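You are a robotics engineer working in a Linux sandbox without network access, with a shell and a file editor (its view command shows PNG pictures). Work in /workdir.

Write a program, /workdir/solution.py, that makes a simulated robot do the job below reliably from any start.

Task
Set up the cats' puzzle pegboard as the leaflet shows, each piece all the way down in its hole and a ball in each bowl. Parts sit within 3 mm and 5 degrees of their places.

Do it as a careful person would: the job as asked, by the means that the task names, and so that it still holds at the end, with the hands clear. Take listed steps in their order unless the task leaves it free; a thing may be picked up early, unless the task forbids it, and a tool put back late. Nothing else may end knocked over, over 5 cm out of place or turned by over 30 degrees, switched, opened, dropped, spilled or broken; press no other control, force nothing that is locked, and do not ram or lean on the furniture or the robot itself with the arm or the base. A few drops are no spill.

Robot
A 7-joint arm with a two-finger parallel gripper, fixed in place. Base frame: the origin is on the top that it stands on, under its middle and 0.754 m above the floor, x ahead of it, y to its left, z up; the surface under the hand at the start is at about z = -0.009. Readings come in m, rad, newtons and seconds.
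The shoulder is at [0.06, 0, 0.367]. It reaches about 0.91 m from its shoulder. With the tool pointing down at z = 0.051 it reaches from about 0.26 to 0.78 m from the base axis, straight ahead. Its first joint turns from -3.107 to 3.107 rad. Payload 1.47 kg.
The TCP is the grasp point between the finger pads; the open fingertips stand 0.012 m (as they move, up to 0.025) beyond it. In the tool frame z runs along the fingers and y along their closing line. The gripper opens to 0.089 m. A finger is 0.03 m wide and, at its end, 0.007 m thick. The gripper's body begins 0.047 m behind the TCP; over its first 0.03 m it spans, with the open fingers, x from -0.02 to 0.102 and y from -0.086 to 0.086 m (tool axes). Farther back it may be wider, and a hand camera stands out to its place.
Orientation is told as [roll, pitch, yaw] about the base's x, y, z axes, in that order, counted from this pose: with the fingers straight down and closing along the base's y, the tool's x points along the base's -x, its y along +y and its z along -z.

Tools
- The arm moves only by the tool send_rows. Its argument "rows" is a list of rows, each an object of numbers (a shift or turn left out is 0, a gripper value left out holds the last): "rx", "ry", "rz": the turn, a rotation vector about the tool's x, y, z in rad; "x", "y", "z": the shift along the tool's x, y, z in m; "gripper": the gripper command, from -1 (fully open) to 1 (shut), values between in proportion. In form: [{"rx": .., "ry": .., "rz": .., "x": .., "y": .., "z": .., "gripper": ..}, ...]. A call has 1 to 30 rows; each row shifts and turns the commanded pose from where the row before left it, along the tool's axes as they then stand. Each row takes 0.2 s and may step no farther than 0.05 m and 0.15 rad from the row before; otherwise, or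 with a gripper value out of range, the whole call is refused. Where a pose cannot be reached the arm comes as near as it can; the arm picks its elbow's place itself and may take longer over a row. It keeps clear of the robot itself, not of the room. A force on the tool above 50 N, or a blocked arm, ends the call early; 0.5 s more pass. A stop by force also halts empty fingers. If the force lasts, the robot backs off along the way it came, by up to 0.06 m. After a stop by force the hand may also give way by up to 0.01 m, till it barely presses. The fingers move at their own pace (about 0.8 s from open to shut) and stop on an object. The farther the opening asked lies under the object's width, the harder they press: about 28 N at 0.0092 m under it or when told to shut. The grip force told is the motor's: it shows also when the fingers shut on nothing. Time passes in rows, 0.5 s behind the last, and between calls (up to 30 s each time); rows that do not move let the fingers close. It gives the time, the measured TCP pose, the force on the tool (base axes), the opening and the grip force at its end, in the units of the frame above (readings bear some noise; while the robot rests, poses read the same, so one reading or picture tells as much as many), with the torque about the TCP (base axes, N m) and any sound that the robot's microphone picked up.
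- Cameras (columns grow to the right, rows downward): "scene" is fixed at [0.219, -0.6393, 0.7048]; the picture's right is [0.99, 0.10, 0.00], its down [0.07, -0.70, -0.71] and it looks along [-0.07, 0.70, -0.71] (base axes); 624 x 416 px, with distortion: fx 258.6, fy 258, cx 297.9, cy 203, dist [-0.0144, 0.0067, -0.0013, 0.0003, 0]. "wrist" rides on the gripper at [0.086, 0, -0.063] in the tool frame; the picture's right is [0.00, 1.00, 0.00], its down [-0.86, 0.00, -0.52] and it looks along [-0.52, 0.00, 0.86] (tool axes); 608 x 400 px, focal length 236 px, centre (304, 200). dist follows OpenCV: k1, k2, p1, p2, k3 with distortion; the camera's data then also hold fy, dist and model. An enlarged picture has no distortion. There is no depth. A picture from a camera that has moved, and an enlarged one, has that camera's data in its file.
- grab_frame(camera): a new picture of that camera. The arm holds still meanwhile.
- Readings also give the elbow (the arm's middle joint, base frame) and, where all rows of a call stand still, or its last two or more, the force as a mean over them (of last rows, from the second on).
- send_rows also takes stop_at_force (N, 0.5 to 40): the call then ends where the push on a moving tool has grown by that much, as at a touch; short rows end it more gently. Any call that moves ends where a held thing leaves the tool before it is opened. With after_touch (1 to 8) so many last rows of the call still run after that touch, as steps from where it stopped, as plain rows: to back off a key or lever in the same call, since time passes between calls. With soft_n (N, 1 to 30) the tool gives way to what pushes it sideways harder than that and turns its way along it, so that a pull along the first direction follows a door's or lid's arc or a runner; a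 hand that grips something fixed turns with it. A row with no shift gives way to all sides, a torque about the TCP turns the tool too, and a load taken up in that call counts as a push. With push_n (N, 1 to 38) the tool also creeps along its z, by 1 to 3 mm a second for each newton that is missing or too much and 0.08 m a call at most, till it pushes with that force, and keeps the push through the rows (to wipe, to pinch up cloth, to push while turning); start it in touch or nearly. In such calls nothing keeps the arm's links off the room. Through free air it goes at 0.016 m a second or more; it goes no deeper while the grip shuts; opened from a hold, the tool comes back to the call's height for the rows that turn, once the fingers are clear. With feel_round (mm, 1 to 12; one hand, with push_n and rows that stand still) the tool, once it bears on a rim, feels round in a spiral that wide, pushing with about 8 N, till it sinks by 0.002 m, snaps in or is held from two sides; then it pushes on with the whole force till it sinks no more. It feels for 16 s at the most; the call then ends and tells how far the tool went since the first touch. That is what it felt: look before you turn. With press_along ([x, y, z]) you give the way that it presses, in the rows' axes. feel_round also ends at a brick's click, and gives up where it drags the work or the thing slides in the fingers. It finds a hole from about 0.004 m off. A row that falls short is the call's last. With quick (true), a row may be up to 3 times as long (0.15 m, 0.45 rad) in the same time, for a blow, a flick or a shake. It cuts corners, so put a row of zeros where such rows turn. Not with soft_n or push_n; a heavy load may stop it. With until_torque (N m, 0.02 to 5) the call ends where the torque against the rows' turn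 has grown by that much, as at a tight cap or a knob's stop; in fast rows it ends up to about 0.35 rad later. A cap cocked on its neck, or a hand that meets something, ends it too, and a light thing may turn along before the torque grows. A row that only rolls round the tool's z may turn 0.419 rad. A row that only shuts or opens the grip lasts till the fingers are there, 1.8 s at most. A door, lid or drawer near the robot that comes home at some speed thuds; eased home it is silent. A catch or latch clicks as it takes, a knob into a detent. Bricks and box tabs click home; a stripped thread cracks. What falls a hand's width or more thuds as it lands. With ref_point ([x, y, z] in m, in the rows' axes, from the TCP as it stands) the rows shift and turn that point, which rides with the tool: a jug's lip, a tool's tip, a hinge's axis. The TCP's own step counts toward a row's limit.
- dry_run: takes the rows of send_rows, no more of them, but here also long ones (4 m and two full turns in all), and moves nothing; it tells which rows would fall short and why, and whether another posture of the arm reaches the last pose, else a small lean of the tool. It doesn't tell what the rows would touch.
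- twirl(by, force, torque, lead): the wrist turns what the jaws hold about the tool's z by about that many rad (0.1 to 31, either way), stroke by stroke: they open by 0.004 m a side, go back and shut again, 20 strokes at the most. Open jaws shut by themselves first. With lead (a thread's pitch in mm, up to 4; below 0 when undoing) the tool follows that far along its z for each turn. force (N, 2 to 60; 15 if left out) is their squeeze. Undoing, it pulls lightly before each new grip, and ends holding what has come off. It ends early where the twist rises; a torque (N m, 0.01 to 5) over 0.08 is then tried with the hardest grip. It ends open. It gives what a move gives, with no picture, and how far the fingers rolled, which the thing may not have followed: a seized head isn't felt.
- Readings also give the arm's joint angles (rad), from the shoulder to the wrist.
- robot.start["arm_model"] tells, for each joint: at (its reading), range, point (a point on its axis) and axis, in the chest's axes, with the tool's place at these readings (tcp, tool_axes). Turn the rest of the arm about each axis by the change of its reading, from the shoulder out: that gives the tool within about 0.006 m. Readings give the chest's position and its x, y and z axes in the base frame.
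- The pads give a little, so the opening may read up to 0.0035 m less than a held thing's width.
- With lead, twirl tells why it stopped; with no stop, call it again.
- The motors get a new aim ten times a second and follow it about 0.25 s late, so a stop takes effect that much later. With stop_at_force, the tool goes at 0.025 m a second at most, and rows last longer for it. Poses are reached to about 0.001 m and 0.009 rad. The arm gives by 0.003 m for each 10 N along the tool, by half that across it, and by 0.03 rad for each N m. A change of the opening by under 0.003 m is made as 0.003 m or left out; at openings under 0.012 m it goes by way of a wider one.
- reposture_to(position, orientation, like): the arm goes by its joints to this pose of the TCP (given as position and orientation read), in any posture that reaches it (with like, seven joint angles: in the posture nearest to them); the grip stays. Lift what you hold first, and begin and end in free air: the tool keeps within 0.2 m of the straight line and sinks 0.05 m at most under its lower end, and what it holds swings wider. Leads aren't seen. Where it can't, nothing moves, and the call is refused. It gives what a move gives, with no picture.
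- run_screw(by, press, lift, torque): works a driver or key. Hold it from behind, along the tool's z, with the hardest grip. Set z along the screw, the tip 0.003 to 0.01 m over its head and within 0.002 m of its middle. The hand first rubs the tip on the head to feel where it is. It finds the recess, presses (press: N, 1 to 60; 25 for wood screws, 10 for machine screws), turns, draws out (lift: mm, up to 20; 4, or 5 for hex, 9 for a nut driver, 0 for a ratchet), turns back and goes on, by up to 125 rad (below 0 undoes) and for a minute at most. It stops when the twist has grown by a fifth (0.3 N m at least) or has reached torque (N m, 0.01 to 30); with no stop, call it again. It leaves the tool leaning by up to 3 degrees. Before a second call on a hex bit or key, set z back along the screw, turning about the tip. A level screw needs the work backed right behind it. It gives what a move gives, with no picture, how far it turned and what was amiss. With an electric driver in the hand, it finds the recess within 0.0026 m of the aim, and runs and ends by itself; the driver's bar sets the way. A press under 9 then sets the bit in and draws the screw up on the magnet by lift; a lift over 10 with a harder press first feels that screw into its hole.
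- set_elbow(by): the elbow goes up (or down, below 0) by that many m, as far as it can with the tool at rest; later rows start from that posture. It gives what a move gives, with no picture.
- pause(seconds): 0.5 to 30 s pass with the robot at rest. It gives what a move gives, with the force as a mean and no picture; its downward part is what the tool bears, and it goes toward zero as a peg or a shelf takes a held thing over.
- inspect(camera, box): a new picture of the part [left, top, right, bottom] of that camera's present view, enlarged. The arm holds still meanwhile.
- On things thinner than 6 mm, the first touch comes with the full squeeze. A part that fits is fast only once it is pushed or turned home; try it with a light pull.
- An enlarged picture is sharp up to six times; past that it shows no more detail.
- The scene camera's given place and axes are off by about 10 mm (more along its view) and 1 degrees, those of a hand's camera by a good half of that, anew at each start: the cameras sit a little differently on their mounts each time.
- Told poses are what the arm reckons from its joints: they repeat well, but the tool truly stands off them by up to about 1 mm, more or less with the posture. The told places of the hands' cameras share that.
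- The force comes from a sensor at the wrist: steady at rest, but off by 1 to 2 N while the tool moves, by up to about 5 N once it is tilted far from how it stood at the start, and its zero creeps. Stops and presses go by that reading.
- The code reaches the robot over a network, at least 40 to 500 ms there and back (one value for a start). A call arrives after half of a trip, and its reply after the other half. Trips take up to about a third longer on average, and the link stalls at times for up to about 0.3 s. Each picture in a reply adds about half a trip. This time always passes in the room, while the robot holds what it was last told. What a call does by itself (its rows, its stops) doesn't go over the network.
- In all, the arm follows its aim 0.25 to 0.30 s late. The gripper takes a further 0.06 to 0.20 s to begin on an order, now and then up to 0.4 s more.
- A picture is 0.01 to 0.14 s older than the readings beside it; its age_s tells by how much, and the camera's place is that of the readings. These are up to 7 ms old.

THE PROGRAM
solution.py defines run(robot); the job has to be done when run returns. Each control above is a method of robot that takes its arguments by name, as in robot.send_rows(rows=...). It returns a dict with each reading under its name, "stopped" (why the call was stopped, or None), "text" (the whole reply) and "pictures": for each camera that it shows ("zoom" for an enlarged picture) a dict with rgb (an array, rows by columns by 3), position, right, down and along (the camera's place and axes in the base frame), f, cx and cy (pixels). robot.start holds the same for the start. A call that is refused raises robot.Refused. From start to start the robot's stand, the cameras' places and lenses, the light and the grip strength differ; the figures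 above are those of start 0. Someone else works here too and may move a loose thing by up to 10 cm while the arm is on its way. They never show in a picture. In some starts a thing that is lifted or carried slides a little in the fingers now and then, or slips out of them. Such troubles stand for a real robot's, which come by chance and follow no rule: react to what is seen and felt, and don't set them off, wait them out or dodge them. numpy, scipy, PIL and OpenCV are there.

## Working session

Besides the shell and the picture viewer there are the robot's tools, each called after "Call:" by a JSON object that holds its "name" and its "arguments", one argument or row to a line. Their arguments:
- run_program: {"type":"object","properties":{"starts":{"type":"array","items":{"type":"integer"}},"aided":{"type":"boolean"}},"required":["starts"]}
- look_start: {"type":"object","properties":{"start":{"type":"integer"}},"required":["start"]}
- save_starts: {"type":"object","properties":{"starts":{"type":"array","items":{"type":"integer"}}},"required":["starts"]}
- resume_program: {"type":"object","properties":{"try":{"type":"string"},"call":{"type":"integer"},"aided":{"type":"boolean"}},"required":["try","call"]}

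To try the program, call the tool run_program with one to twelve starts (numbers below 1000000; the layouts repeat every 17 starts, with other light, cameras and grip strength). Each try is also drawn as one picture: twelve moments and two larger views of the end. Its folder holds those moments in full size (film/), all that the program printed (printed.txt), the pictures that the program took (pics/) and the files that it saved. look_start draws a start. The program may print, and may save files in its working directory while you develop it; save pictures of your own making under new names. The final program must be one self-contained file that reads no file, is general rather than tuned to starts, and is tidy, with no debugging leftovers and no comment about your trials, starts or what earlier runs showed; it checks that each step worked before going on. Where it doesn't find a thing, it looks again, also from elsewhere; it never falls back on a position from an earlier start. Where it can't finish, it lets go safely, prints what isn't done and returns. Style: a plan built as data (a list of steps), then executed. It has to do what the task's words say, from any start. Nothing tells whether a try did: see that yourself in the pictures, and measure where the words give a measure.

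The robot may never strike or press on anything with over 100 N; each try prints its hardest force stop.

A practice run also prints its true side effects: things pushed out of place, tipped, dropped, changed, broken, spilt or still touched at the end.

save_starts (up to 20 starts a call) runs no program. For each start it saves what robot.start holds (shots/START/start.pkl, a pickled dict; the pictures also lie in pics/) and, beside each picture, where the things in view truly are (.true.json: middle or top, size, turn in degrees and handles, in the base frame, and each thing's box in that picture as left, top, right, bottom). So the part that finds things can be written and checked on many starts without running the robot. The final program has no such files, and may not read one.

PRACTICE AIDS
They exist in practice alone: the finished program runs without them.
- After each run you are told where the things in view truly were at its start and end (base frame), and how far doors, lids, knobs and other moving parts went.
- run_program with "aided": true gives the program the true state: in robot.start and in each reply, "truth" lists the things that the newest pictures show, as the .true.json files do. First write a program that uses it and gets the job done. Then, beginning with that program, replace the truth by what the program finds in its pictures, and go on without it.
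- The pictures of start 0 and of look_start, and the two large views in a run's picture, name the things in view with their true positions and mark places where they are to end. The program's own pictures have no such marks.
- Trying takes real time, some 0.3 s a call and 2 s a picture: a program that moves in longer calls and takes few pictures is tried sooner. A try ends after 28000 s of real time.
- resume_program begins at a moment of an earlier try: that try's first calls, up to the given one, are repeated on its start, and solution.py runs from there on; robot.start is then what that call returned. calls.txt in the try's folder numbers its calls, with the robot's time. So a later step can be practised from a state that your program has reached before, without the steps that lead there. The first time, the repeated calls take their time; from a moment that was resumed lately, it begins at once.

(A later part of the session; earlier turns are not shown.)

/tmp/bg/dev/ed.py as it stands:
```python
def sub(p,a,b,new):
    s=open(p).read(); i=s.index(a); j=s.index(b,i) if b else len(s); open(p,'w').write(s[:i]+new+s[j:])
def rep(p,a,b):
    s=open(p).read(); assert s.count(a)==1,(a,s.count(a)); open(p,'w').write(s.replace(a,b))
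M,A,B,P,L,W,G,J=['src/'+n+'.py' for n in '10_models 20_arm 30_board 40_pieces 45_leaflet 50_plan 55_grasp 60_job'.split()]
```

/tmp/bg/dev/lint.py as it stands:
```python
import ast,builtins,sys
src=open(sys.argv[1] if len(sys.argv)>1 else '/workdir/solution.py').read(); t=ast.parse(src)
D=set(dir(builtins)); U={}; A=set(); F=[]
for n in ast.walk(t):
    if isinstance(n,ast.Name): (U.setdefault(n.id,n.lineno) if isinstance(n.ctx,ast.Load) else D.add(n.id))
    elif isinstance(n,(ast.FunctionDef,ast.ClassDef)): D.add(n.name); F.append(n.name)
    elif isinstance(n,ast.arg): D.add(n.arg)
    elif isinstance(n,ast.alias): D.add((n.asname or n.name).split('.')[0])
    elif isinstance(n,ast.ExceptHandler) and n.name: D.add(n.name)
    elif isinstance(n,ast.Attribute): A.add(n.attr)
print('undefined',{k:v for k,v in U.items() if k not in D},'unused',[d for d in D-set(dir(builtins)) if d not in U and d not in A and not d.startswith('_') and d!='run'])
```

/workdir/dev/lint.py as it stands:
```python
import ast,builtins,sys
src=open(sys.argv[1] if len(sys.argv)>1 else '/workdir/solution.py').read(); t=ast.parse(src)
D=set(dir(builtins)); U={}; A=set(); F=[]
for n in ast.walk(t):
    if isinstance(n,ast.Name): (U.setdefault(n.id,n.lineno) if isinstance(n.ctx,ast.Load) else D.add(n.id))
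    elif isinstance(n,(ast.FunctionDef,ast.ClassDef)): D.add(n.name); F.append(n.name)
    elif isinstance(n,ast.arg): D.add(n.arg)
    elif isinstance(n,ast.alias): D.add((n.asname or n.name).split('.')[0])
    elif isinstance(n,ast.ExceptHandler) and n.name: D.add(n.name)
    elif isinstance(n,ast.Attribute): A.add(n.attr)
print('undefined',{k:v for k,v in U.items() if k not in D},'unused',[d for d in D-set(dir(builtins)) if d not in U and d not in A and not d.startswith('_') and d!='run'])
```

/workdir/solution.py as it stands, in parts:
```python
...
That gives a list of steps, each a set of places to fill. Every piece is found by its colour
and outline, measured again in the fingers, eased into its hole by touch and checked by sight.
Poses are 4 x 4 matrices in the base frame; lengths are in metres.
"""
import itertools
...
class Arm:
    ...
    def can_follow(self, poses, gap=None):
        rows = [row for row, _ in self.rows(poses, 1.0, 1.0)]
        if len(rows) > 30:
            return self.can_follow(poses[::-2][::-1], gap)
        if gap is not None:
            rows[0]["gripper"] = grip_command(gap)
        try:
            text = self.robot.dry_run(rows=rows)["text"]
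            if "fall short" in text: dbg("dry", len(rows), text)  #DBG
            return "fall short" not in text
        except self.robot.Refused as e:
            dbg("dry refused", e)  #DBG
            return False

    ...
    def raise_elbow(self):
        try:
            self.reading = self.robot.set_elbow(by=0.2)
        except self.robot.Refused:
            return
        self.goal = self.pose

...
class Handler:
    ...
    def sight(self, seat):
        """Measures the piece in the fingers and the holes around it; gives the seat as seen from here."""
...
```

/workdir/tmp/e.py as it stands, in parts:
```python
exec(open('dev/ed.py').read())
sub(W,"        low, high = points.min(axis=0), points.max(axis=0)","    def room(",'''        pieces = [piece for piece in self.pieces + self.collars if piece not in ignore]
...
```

```bash
cd /workdir && cat src/60_job.py | cut -c1-160
```

```text
# ---------------------------------------------------------------- looking around

SURE = 0.7


def slanting(target, spin, slant):
    """A line of sight that comes down on a point at a slant, from beyond it if the spin is zero."""
    return turn((bearing_of(target) + spin) * Z) @ turn(slant * Y) @ -Z


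class Lookout:
    """Moves the hand through free air and keeps the world up to date from its camera."""

    def __init__(self, robot):
        self.robot = robot
        self.arm = Arm(robot)
        self.world = self.white = self.plan_view = None
        self.correction = np.zeros(6)
        self.stock = Counter()
        self.last_seen = []
        self.search_slants = itertools.cycle([0 * X, 0.4 * X, -0.4 * Y, -0.4 * X])

    def view(self):
        picture = self.robot.grab_frame(camera="wrist")["pictures"]["wrist"]
        return View(picture, self.correction, self.arm.pose, self.arm.gap, self.white)

    def zoom(self, view, pixels, border=25):
        """An enlarged picture of the part of the present view that holds these pixels."""
        size = np.array(view.shape[::-1])
        low, high = np.clip((pixels.min(axis=0) - border, pixels.max(axis=0) + border), 0, size)
        extent = size * max(((high - low) / size).max(), 0.2)
        corner = np.clip((low + high - extent) / 2, 0, size - extent)
        reply = self.robot.inspect(camera="wrist", box=np.r_[corner, corner + extent].round().astype(int).tolist())
        return View(reply["pictures"]["zoom"], self.correction, self.arm.pose, self.arm.gap, self.white)

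    def travel(self, pose, load=()):
        """Takes the hand, with the piece that it may hold, to a pose by a free way; tells whether it got there."""
        points = np.vstack([self.arm.hand]
                           + [apply(inverse(self.arm.pose) @ piece.pose, piece.kind.points) for piece in load])
        for way in itertools.islice(routes(self.world, self.arm.goal, pose, points, load), 4):
            if self.arm.can_follow(way):
                return self.arm.follow(way, *(LADEN_PACE if load else ()))
        return False

    def rise(self, bearing):
        """Brings the hand high above the table, with the elbow up and the wrist untwisted."""
        heading, radius, height = polar(self.arm.goal)[:3]
        shift = turn(heading * Z) @ (np.clip(radius, 0.3, 0.5) - radius, 0, max(0.40 - height, 0))
        self.arm.follow([shifted(self.arm.goal, shift)])
        return self.arm.pose[2, 3] > 0.34 and any(self.arm.unwind(from_polar(bearing, r, 0.38)) for r in (0.33, 0.40, 0.47))

    def look(self, target, distance, direction=-Z, spin=0.0):
        """A picture of a point from about this distance and direction, or None where the arm gets none."""
        for count, pose in enumerate(itertools.islice(viewpoints(self.world, target, distance, direction, spin), 12)):
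            if count == 5 or count == 0 and self.arm.is_wound_up:
                self.rise(bearing_of(target))
            if self.travel(pose):
                self.arm.open_to(FULL_OPENING)
                return self.view()
        dbg("no view", target, distance)  #DBG
        return None

    def locate_board(self):
        """Finds the board with the hand camera, beginning where the scene camera shows it."""
        hint, _ = find_board(View(self.robot.start["pictures"]["scene"]), ROUGH_LEVEL)
        targets = [from_polar(bearing, radius, ROUGH_LEVEL) for radius in (0.3, 0.5) for bearing in (0, -0.8, 0.8, -1.6, 1.6)]
        for target in targets if hint is None else [hint] + targets:
            self.world = World(frame(target[:3, 3]))
            self.rise(bearing_of(target[:3, 3]))
            for spin in (0.0, 0.7, -0.7):
                view = self.look(self.world.board[:3, 3], 0.38, spin=spin)
                board, holes = (None, 0) if view is None else find_board(view, ROUGH_LEVEL)
                if board is None:
                    break
                self.world.board = board
                if holes > len(HOLES) - ROWS:
                    self.white = board_colour(view, board) / CREAM
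                    return
        raise Setback("the pegboard was not found")

    def read_leaflet(self):
        """Looks round the board for the leaflet; gives the places that its plan view shows."""
        for side, (slant, spin) in itertools.product((0, 1.6, -1.6, np.pi), ((0.75, 0), (0.6, 0.8), (0.6, -0.8), (1.0, 0.3))):
            outward = self.world.board[:3, :3] @ turn(side * Z) @ Y
            view = self.look(self.world.board[:3, 3] + 0.27 * outward + 0.06 * Z, 0.42, unit(slant * outward - Z), spin)
            for pixel in [] if view is None else printed_spots(view, self.world.board):
                near = self.zoom(view, pixel[None], (110, 72))
                for rough in largest_drawings(near)[:2]:
                    close = self.zoom(view, view.project(near.on_level(rough, self.world.mat)), 17)
                    for corners in board_drawings(close):
                        places = read_drawing(close, corners)
                        if places:
                            self.plan_view = close, corners
                            self.world.leaflet = drawing_pose(close, corners, self.correction)
                            dbg("leaflet", len(places), round(sum(norm(p.pose - 1) * (i + 1) for i, p in enumerate(places)), 3))  #DBG
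                            self.stock = Counter(place.kind for place in places)
                            return places
        raise Setback("the leaflet could not be read")

    def survey(self):
        """Calibrates the hand camera on the board's holes, and notes the pieces and the collars in which they stand."""
        world = self.world
        views = []
        for distance, spin, slant in ((0.26, -0.8, 0.3), (0.24, -1.9, 0.45), (0.2, -1.5, 0),
                                      (0.2, 0, 0.45), (0.2, 1.5, 0), (0.24, 1.9, 0.45)):
            view = self.look(world.board[:3, 3], distance, slanting(world.board[:3, 3], spin, slant), spin)
            if view is not None:
                views.append(view)
                world.board, self.correction = calibrate(views, world.board, self.correction)
        if len(views) < 3:
            raise Setback("the pegboard could not be seen from enough sides")
        beside = [view for side in (-1, 1) if (view := self.look(apply(world.board, 0.27 * side * X), 0.28))]
        world.board, self.correction = calibrate(views + beside, world.board, self.correction)
        world.leaflet = drawing_pose(*self.plan_view, self.correction)
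        for view in beside:
            self.take_in(view)
        self.search()
        world.collars = [Piece(COLLAR, piece.pose @ frame(x * X)) for piece in world.pieces for x in piece.kind.pegs
                         if piece.is_upright and abs(piece.pose[2, 3] - world.mat) < MM]

    def missing(self):
        return self.stock - Counter(piece.kind for piece in self.world.pieces)

    def forget(self, piece):
        dbg("forget", piece.kind.name, piece.middle.round(3))  #DBG
        self.world.pieces.remove(piece)
        self.last_seen.append(piece.middle * (1, 1, 0) + self.world.mat * Z)

    def take_in(self, view):
        """Forgets the pieces that a picture shows to be gone, and notes the missing ones that stand on the mat."""
        world = self.world
        for piece in list(world.pieces):
            if unit(view.pose[:3, 3] - piece.middle)[2] > 0.6:
                coloured, shown = cover(view, piece.kind, piece.pose, world.without(piece).solids())
                if shown > 0.7 and coloured < 0.3:
                    self.forget(piece)
        for kind in sorted(self.missing().elements(), key=KINDS.index):
            evidence, patches = unexplained(view, kind, world)
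            poses = (standing_piece(view, kind, world, evidence, pixel) for pixel in patches[:5])
            for pose in itertools.islice((pose for pose in poses if pose is not None), 1):
                world.pieces.append(Piece(kind, pose))
                if world.collars: dbg("found", kind.name, False, versus_truth(kind, pose))  #DBG

    def close_up(self, view, kind, point):
        return self.zoom(view, view.project(point[None]), 1.7 * kind.size * view.scale_at(point))

    def leads(self, view):
        """Close pictures of whatever may be a missing piece, with its likely poses and its kind, the best first."""
        leads = []
        for kind in self.missing():
            for pixel in unexplained(view, kind, self.world)[1][:4]:
                close = self.close_up(view, kind, view.on_level(pixel, self.world.mat + 0.03)[0])
                if fits := likely_poses(close, kind, self.world):
                    leads.append((close, fits, kind))
        return sorted(leads, key=lambda lead: -score_of(lead[1][0]))

    def follow_up(self, close, fits, kind):
        """Looks at a lead from three more sides, and notes the piece if at least two pictures agree on it."""
        closes, middle = [close], apply(fits[0][1], kind.middle)
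        for spin in (-1.7, 0, 1.7):
            if view := self.look(middle, 0.2, slanting(middle, spin, 0.55), spin):
                closes.append(self.close_up(view, kind, middle))
                fits = fits + likely_poses(closes[-1], kind, self.world)
        qualities, pose = max((joint_fit(closes, kind, pose, self.world) for _, pose in fits), key=lambda fit: sum(fit[0]))
        dbg("found", kind.name, np.round(qualities, 2), versus_truth(kind, pose))  #DBG
        if min(qualities[:2]) > SURE:
            self.world.pieces.append(Piece(kind, self.world.at_rest(kind, pose, middle + Z)))

    def search(self):
        """Looks where a piece was last seen, over the board and all round it, until none is missing."""
        near = apply(self.world.home, [(0.27, 0, 0), (0, 0, 0), (-0.27, 0, 0)])
        far = apply(self.world.home, box((0.42, 0, -0.42), (-0.24, 0.14), [0]))
        start = self.last_seen[-1] if self.last_seen else self.arm.pose[:3, 3]
        spots = self.last_seen + [spot for ring in (near, far) for spot in sorted(ring, key=lambda spot: norm(spot - start))]
        self.last_seen = []
        direction = turn(next(self.search_slants)) @ -Z if self.missing() else None
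        for spot in spots:
            if self.missing() and (view := self.look(spot, 0.26, direction)):
                self.take_in(view)
                for close, fits, kind in self.leads(view):
                    if self.missing()[kind] and self.world.is_vacant(apply(fits[0][1], kind.middle), kind):
                        self.follow_up(close, fits, kind)

    def review(self):
        """Looks over the whole board. If it has been moved, so have the pieces on it."""
        world = self.world
        if view := self.look(world.board[:3, 3], 0.3):
            board = board_anew(view, world.board)
            if board is not world.board: dbg("board moved", ((board - world.board)[:3, 3] / MM).round(1), round(apart(board, world.board)[1], 3))  #DBG
            world.move_board(board)
            self.take_in(view)

    def measure(self, piece):
        """Refits a resting piece in a close picture, or forgets it if it is not there; gives the wide picture."""
        view = self.view()
        close = self.zoom(view, view.project(apply(piece.pose, piece.kind.corners)))
        world = self.world.without(piece)
        pose = refit([close], piece.kind, piece.pose, world)
        sure = quality(close, piece.kind, pose, world.solids())
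        pose = world.at_rest(piece.kind, pose, close.pose[:3, 3])
        dbg("measure", piece.kind.name, round(sure, 2), ((pose - piece.pose)[:3, 3] / MM).round(1), round(apart(pose, piece.pose)[1], 3), "h", round(LAST[0] / M
        if sure > SURE:
            piece.pose = pose
        else:
            self.forget(piece)
        self.take_in(view)
        return view


# ---------------------------------------------------------------- handling the pieces

POISE = 0.003


class Handler:
    """Takes a piece to a seat. While it holds one, `held` is the piece's pose in the tool frame."""

    def __init__(self, lookout):
        self.lookout, self.arm = lookout, lookout.arm
        self.piece = self.width = self.held = None
        self.failures = []

    @property
    def world(self):
        return self.lookout.world

    @property
    def grasp(self):
        return Grasp(inverse(self.held), self.width, 0)

    @property
    def is_holding(self):
        return self.piece is not None and self.arm.gap > max(self.width - 0.009, 0.003)

    def choose(self, kind, moves):
        """The first of a planner's moves that the arm confirms it can make, or None.

        At first it avoids what has failed before, and wants room to spare towards the robot's body.
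        If the best move will not do, it starts afresh from an easy posture.
        """
        for patience, afresh, avoided, spare in ((1, False, self.failures, 0.005), (4, True, self.failures, 0.005), (60, False, [], 0)):
            if afresh or self.arm.is_wound_up:
                self.lookout.rise(bearing_of(self.world.board[:3, 3]))
            planner = Planner(self.world, kind, avoided)
            for transfer in itertools.islice(moves(planner), patience):
                pick, drop = transfer.pick, transfer.drop
                there = next(routes(self.world, self.arm.goal, pick.above, hand_points(round(pick.opening / MM))), None)
                across = carrying_way(self.world, transfer)
                ending = [shifted(drop.tool, -spare * outward_of(drop.tool)), drop.above]
                if there and across and self.arm.can_follow(there + [pick.tool] + across + ending, drop.opening):
                    dbg("transfer", kind.name, "cost", np.round([transfer.grasp.cost, pick.cost, drop.cost], 2), "pick", polar(pick.tool).round(2), "drop", pola
                    return transfer
                dbg("refused", there is None, across is None, polar(pick.tool).round(2), polar(drop.tool).round(3))  #DBG
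                planner.refuse(drop if there and self.arm.can_follow(there + [pick.tool], pick.opening) else pick)
        return None

    def pick(self, transfer):
        """Looks at the piece once more, feels its way down around it and grips it."""
        piece, stand, expected = transfer.piece, transfer.pick, transfer.piece.pose
        self.arm.open_to(min(self.arm.gap, stand.opening))
        if not self.lookout.travel(stand.above):
            raise Setback("the hand did not get above it")
        self.arm.open_to(stand.opening)
        self.lookout.measure(piece)
        distance, angle = apart(piece.pose, expected)
        if piece not in self.world.pieces or distance > 0.005 or angle > 0.1:
            raise Setback("it is not where it was seen")
        tool = piece.pose @ inverse(expected) @ stand.tool
        if not self.arm.follow([shifted(stand.above, (tool - stand.tool)[:3, 3]), tool], step=0.005, stop_at_force=7):
            self.arm.follow([stand.above], step=0.008)
            raise Setback("the fingers met something on their way to it")
< truncated lines 272-282 >
...  if not any(self.move([lifted], step=0.004, stop_at_force=15) for _ in range(3)):
            raise Setback("it does not come free")

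    def check_hold(self):
        self.piece.pose = self.arm.pose @ self.held
        if not self.is_holding:
            raise Setback("it is not in the fingers")

    def move(self, poses, **options):
        """Moves with the piece; tells whether the last pose was reached."""
        reached = self.arm.follow(poses, **options)
        self.check_hold()
        return reached

    def sight(self, seat):
        """Measures the piece in the fingers and the holes around it; gives the seat as seen from here."""
        kind, expected = self.piece.kind, self.piece.pose
        view = self.lookout.view()
        close = self.lookout.zoom(view, view.project(apply(expected, kind.corners)))
        pose = held_piece(close, kind, expected, self.world.without(self.piece).solids())
        self.held = inverse(self.arm.pose) @ pose
        self.check_hold()
        on_board = inverse(self.world.board) @ seat
        return board_as_seen(view, self.world.board) @ on_board if BOARD.distance(on_board[None, :3, 3]) < 0.06 else seat

    def aim(self, seat):
        """The tool pose that puts the held piece on its seat with the least turning."""
        kind, now = self.piece.kind, self.piece.pose
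        if kind.is_long:
            rotation = min(alike_poses(kind, seat), key=lambda pose: apart(pose, now)[1])[:3, :3]
        else:
            rotation = turn(turn_between(now[:3, 2], seat[:3, 2]) * bool(kind.pegs)) @ now[:3, :3]
        tool = release_pose(kind, frame(seat[:3, 3], rotation), self.grasp) @ self.grasp.tool
        if tool[2, 2] > -np.cos(MOST_LEAN + 0.1) or self.world.room(tool, self.arm.hand, [self.piece]) < 0:
            raise Setback("it has slid too far in the fingers")
        return tool

    def is_in(self, seat):
        """Whether the peg is so far down its hole that the piece drops home when it is let go."""
        x, y, height = (self.piece.pose - seat)[:3, 3]
        short = release_pose(self.piece.kind, frame(), self.grasp)[2, 3]
        dbg("   at", np.round([x, y, height, short], 4) / MM, self.arm.force)  #DBG
        return height < np.clip(short + 0.002, 0.005, 0.009) and np.hypot(x, y) < 0.008 and self.piece.pose[2, 2] > 0.995

    def press(self, tool):
        """Goes down to just below the level of a tool pose, or until it touches."""
        depth = (self.arm.pose - tool)[2, 3] + MM
        self.move([shifted(self.arm.goal, -depth * Z)], step=0.0015, stop_at_force=5)

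    def work_in(self, seat, seen, scope):
        """Feels round for the hole and rights a piece that has entered it at a lean; gives the seat as seen last."""
        for _ in range(2):
            if not self.is_in(seen):
                self.arm.feel_down(scope)
                self.check_hold()
                seen = self.sight(seat)
            tilt, pivot = turn_between(self.piece.pose[:3, 2], Z), frame(apply(self.piece.pose, 0.003 * Z))
            if norm(tilt) < 0.06 or pivot[2, 3] > seen[2, 3] + PEG_LENGTH + MM:
                break
            self.arm.turn_in(pivot @ frame(rotation=turn(tilt)) @ inverse(pivot) @ self.arm.goal)
            self.check_hold()
            dbg("turned in", round(norm(tilt), 3))  #DBG
        return seen

    def insert(self, seat):
        """Eases the peg down, works it in where it meets the rim, and begins again if it is not seen to be in."""
        seen = self.sight(seat)
        for scope in (0.002, 0.004, 0.004):
            home = self.aim(seen)
            poised = shifted(home, (seen[2, 3] + PEG_LENGTH + POISE - (home @ self.held)[2, 3]) * Z)
            self.move([poised], step=0.005, stop_at_force=6)
            self.arm.settle(poised, self.held[:3, 3])
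            self.press(home)
            seen = self.work_in(seat, seen, scope)
            if self.is_in(seen):
                return
            self.move([shifted(poised, POISE * Z)], step=0.004, stop_at_force=12)
        raise Setback("its peg did not find the hole")

    def lay_down(self, seat):
        """Lowers a piece that goes into no hole until it rests, or as far as the fingers allow."""
        home = self.aim(self.sight(seat))
        self.move([shifted(home, LIFT * Z)], step=0.005, stop_at_force=5)
        self.arm.settle(shifted(home, LIFT * Z))
        self.press(home)
        if apart(self.arm.pose, home)[0] > 0.006:
            raise Setback("it did not get all the way down")

    def other_drops(self, seats):
        """Seats and stands that suit the present hold: at the given seats or else in spare sockets."""
        kind = self.piece.kind
        planner = Planner(self.world, kind)
        for goal in [Piece(kind, seat) for seat in seats] + spare_sockets(self.world.without(self.piece), kind):
            for stand in itertools.islice(iter(lambda: planner.drop(goal, self.grasp, self.piece), None), 2):
                self.arm.raise_elbow()
                dbg("other drop", goal.middle.round(3), polar(stand.tool).round(2))  #DBG
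                yield goal.pose, stand
                planner.refuse(stand)

    def deliver(self, transfer):
        """Takes the gripped piece to its seat or, failing that, back again or to wherever it can stand."""
        drops = itertools.chain([(transfer.seat, transfer.drop)], self.other_drops([transfer.seat, self.piece.pose]))
        self.lift(transfer.pick)
        for seat, stand in itertools.islice(drops, 8):
            try:
                arrived = self.lookout.travel(stand.hover, [self.piece])
                self.check_hold()
                if arrived:
                    (self.insert if self.piece.kind.pegs and seat[2, 2] > 0.99 else self.lay_down)(seat)
                    self.piece.pose = seat
                    return self.let_go(stand.opening)
            except Setback as e:  #DBG
                dbg("setback", e)  #DBG
                if not self.is_holding: raise  #DBG
            except Setback:
                if not self.is_holding:
                    raise
            self.failures.append((transfer.grasp, stand))
        raise Setback("it could not be put in")

    def slide(self, transfer):
        """Draws the board along by the gripped piece, which sits in it."""
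        start = self.arm.pose
        self.arm.haul((transfer.drop.tool - transfer.pick.tool)[:3, 3])
        self.world.move_board(self.arm.pose @ inverse(start) @ self.world.board)
        self.let_go(transfer.drop.opening)

    def let_go(self, opening):
        """Opens the fingers and draws the hand away, if need be after a turn about their closing line."""
        piece, self.piece = self.piece, None
        self.arm.grip(opening)
        for twist in (0, 0, 0, 0.12, -0.12, 0.25, -0.25, 0):
            start = self.arm.goal @ frame(rotation=turn(twist * Y))
            aboves = (way_out(self.world, start, self.arm.hand, ignore) for ignore in ([], [piece]))
            way = [start] * bool(twist) + [next((above for above in aboves if above is not None), start @ frame(-0.07 * Z))]
            if twist and not (self.world.room(start, self.arm.hand, [piece]) > 0 and self.arm.can_follow(way)):
                continue
            if self.arm.follow(way, step=0.012):
                return

    def give_up(self):
        """Lowers whatever the fingers still hold until it rests, and lets go."""
        if self.is_holding:
            height = apply(self.arm.pose, self.arm.hand)[:, 2].min() - self.world.mat
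            self.arm.follow([shifted(self.arm.goal, -height * Z)], step=0.002, stop_at_force=4)
        if self.piece is not None:
            self.lookout.forget(self.piece)
            self.let_go(self.width + 0.008)

    def bring(self, transfer, convey):
        """Grips a piece, conveys it and looks where it has come to rest."""
        piece = transfer.piece
        try:
            self.pick(transfer)
            convey(transfer)
        except Setback:
            piece.setbacks += 1
            self.failures.append((transfer.grasp, transfer.pick))
            self.give_up()
            raise
        seen = board_as_seen(self.lookout.measure(piece), self.world.board)
        if self.world.is_on_board(piece):
            measured, piece.pose = piece.pose, self.world.board @ inverse(seen) @ piece.pose
            dbg("rests", ((piece.pose - transfer.seat)[:3, 3] / MM).round(1), "board", ((measured - piece.pose)[:3, 3] / MM).round(1))  #DBG
            if apart(measured, piece.pose)[0] > 0.003:
                self.lookout.review()


# ---------------------------------------------------------------- the job

MOST_MOVES = 14
DRAW_OUT = 0.039
NO_ROOM, LITTLE_ROOM = 0.005, 0.045


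@dataclass
class Step:
    title: str
    places: list


def build_plan(places):
    """The leaflet's steps in their order, each with the places that it fills."""
    stages = [("tunnel and ribs", (TUNNEL, RIB)), ("cones", (TALL_CONE, SHORT_CONE)),
              ("toadstool and bowls", (TOADSTOOL, BOWL)), ("balls", (BALL,))]
    return [Step(title, [place for kind in kinds for place in places if place.kind is kind]) for title, kinds in stages]


class Job:
    def __init__(self, robot):
        self.lookout = Lookout(robot)
        self.handler = Handler(self.lookout)
        self.places, self.due = [], []

    @property
    def world(self):
        return self.lookout.world

    def prepare(self):
        self.lookout.locate_board()
        self.places = self.lookout.read_leaflet()
        self.lookout.survey()

    def occupant(self, place):
        """The piece that sits in a place, or None."""
        for piece in self.world.pieces:
            off = inverse(self.world.board @ place.pose) @ piece.pose
            if piece.kind is place.kind is BALL and norm(off[:3, 3]) < 0.012:
                return piece
            if (piece.kind is place.kind and norm(off[:3, 3]) < 0.0025 and piece.is_upright
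                    and (not piece.kind.is_long or abs(off[0, 0]) > 0.998)):
                return piece
        return None

    def unfilled(self, places):
        return [place for place in places if not self.occupant(place)]

    def transfers(self, place):
        """Transfers (or None) that fill a place, lead towards that, or take a piece out of the way. Strays go first."""
        seat, placed = self.world.board @ place.pose, [self.occupant(other) for other in self.due]
        loose = [piece for piece in self.world.pieces if piece.kind is place.kind and piece not in placed]
        strays = [piece for piece in loose if not piece.is_upright or self.world.ground_under(piece.middle) != self.world.mat]
        for pieces in filter(None, (strays, [piece for piece in loose if piece not in strays])):
            yield self.handler.choose(place.kind, lambda planner: planner.moves(pieces, seat))
            can_pick = any(map(Planner(self.world, place.kind).can_pick, pieces))
            spots = np.array([piece.middle for piece in pieces] + [seat[:3, 3]])
            for other in in_the_way(self.world, [Piece(place.kind, seat)] if can_pick else pieces):
                if not other.holds(seat[:3, 3]):
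                    yield self.handler.choose(other.kind, lambda planner: planner.moves_aside(other, spots))

    def attempt(self, transfer, convey):
        """Makes a transfer; tells whether it went as planned."""
        try:
            self.handler.bring(transfer, convey)
        except Setback as setback:
            print(f"The {transfer.piece.kind.name}: {setback}.")
            return False
        return True

    def room_at(self, place):
        """How much room the robot's stand leaves a piece, and its column the hand, on the way down into a place."""
        seat, points = self.world.board @ place.pose, place.kind.points
        headroom = box_distance(apply(seat, np.vstack([points, points + HOVER * Z])), PLATE_LOW, PLATE_HIGH).min()
        return min(headroom, norm((seat[:3, 3] - SHOULDER)[:2]) - 0.155)

    def slides(self, shift):
        """Transfers (or None) that shift the board by a seated piece on two pegs, the middlemost first."""
        for place in sorted(self.due, key=lambda place: norm(place.pose[:2, 3])):
            if handle := place.kind.is_long and self.occupant(place):
                yield self.handler.choose(place.kind, lambda planner: planner.slides(handle, shift))

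    def draw_out_board(self):
        """Slides the board a little way from the robot, unless it is seen to lie there already."""
        home = self.world.home
        goal = home[:3, 3] + DRAW_OUT * max([*home[:3, :2].T, *-home[:3, :2].T], key=home[:3, 3].dot)
        for _ in range(3):
            shift = goal - self.world.board[:3, 3]
            transfer = next(filter(None, self.slides(shift)), None) if 0.005 < norm(shift) < DRAW_OUT + 0.015 else None
            if transfer is None:
                return
            self.attempt(transfer, self.handler.slide)
            self.lookout.review()
            self.lookout.search()
            dbg("board off goal", round(norm(goal - self.world.board[:3, 3]) / MM, 1))  #DBG

    def fill(self, place):
        """Moves pieces until the right one is seen to sit in a place, or nothing more can be done for it.

        The board is drawn out where the robot leaves no room for that, or little room and the first try fails.
        """
        self.handler.failures.clear()
        for _ in range(MOST_MOVES):
            self.lookout.search()
            if self.occupant(place):
                return
            if self.room_at(place) < (LITTLE_ROOM if place.tries else NO_ROOM):
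                self.draw_out_board()
            place.tries += 1
            transfer = next(filter(None, self.transfers(place)), None)
            if transfer is None:
                return
            if not self.attempt(transfer, self.handler.deliver):
                self.lookout.review()

    def carry_out(self, step):
        """Fills a step's places, the cramped ones last; then looks over the board and makes good what is amiss so far."""
        self.due += sorted(step.places, key=lambda place: self.room_at(place) < LITTLE_ROOM)
        for _ in range(3):
            for place in self.unfilled(self.due):
                self.fill(place)
            self.lookout.review()
            if not self.unfilled(self.due):
                return
        raise Setback(f"the step '{step.title}' could not be finished")


def run(robot):
    job = Job(robot)
    try:
        job.prepare()
        for step in build_plan(job.places):
            job.carry_out(step)
    except (Setback, robot.Refused, ValueError, cv2.error) as reason:
        dbg('STOP', _tb.format_exc())  #DBG
        job.handler.give_up()
        print(f"Stopped: {reason}. Not done: {'; '.join(map(str, job.unfilled(job.places))) or 'everything'}.")
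    else:
        print(f"All {len(job.places)} pieces sit where the leaflet shows them.")
```

```bash
cd /workdir && cat > dev/final.py <<'EOF'
import glob,re
text=''.join(open(f).read() for f in sorted(glob.glob('/workdir/src/*.py')))
text=''.join(l for l in text.splitlines(True) if not l.rstrip().endswith('#DBG'))
assert text.count('Refused as e:')==2
text=text.replace('Refused as e:','Refused:')
old='''    @property
    def force(self):
        return np.array(self.reading.get("mean force", self.reading["wrist_force"]))

'''
assert old in text
text=text.replace(old,'').rstrip('\n')+'\n'
assert 'dbg' not in text and 'LAST' not in text and 'truth' not in text
open('/workdir/solution.py','w').write(text)
EOF
python dev/final.py && python dev/lint.py && python -c "import solution" && wc solution.py && grep -n -B3 '^# -----' solution.py | grep -v '^--$' | cut -c1-90; grep -n '#' solution.py | grep -v '# -----' | cut -c1-170; awk 'length>132' solution.py | wc -l; grep -n 'open(\|pickle\|import os\|imwrite' solution.py
```

```text
undefined {} unused []
  2219  13194 110148 solution.py
18-from scipy.spatial import ConvexHull
19-from scipy.spatial.transform import Rotation
20-
21:# ---------------------------------------------------------------- geometry
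117-    return points[np.unique(np.round(points / spacing), axis=0, return_index=True)[1]]
118-
119-
120:# ---------------------------------------------------------------- the kit
267-        return self.kind is BOWL and norm(apply(self.pose, BALL_IN_BOWL * Z) - point) 
268-
269-
270:# ---------------------------------------------------------------- the robot's build
360-    return strain[best], wrist[best], last[best]
361-
362-
363:# ---------------------------------------------------------------- moving the arm
507-        return arrived
508-
509-
510:# ---------------------------------------------------------------- pictures
620-    return middles[1:][(area >= 3) & (np.maximum(width, height) < 3 * radius) & (area 
621-
622-
623:# ---------------------------------------------------------------- the board
737-    return slid_to(board, board_as_seen(view, new))
738-
739-
740:# ---------------------------------------------------------------- seeing the pieces
971-    pose, others = refit(closes, kind, pose, world), world.solids()
972-    trimmed = [fit_outline([close], kind, pose, (MM, MM, MM, 0, 0, 0), others, reach=0
973-    return sorted((quality(close, kind, each, others) for close, each in zip(closes, t
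974:# ---------------------------------------------------------------- the leaflet
1085-    return nudged(view.told, correction) @ frame(position.ravel(), turn(rotation.rave
1086-
1087-
1088:# ---------------------------------------------------------------- room to move
1270-            yield pose
1271-
1272-
1273:# ---------------------------------------------------------------- grasps
1439-    return shifted(seat, max(rim + 0.0025 - lowest, 0) * Z)
1440-
1441-
1442:# ---------------------------------------------------------------- planning a transfe
1647-    return way and [transfer.pick.hover] + way
1648-
1649-
1650:# ---------------------------------------------------------------- looking around
1849-        return view
1850-
1851-
1852:# ---------------------------------------------------------------- handling the piece
2079-                self.lookout.review()
2080-
2081-
2082:# ---------------------------------------------------------------- the job
124:# The board's frame lies on its top, amid the holes, with y pointing away from the paw stripe.
133:# The leaflet's frame is that of the board in its plan view.
1
```

```bash
cd /workdir && printf '\n\n' >> src/40_pieces.py && python - <<'EOF'
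exec(open('dev/ed.py').read())
rep(M,'''and outline, measured again in the fingers, eased into its hole by touch and checked by sight.
''','''and outline, measured again in the fingers, eased into its hole by touch and checked by sight.
Where the robot's own stand leaves no room over a hole, the board is first drawn out a little.
''')
EOF
python dev/final.py && python dev/lint.py && python -c "import solution" && awk 'length>130{print FNR": "length}' solution.py; grep -n -i 'start\b.*[0-9]\|trial\|earlier run' solution.py | grep '"""\|#' | head; cp -r src src_038; cp solution.py final_038.py
```

```text
undefined {} unused []
244: 131
1128: 132
1590: 131
1886: 136
```

```bash
cd /workdir && for n in 244 1128 1590 1886; do sed -n "${n}p" solution.py; done; awk 'length>120' solution.py | wc -l
```

```text
BOWL = Kind("paw bowl", TEAL, [lathe([(18, 15.5), (27, 30.5), (27, 45.4), (26.5, 46)]), lathe([(18, 12), (18, 15.5)]), lathe(PEG)],
        tops = [high[2] for pose, low, high in self.grounds if box_distance(apply(inverse(pose), point)[:2], low[:2], high[:2]) < 0]
            self.stands[goal, grasp, taken] = self.easiest_stand(self.world.without(taken), placed, grasp, plays, frame(HOVER * Z))
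        for patience, afresh, avoided, spare in ((1, False, self.failures, 0.005), (4, True, self.failures, 0.005), (60, False, [], 0)):
38
```

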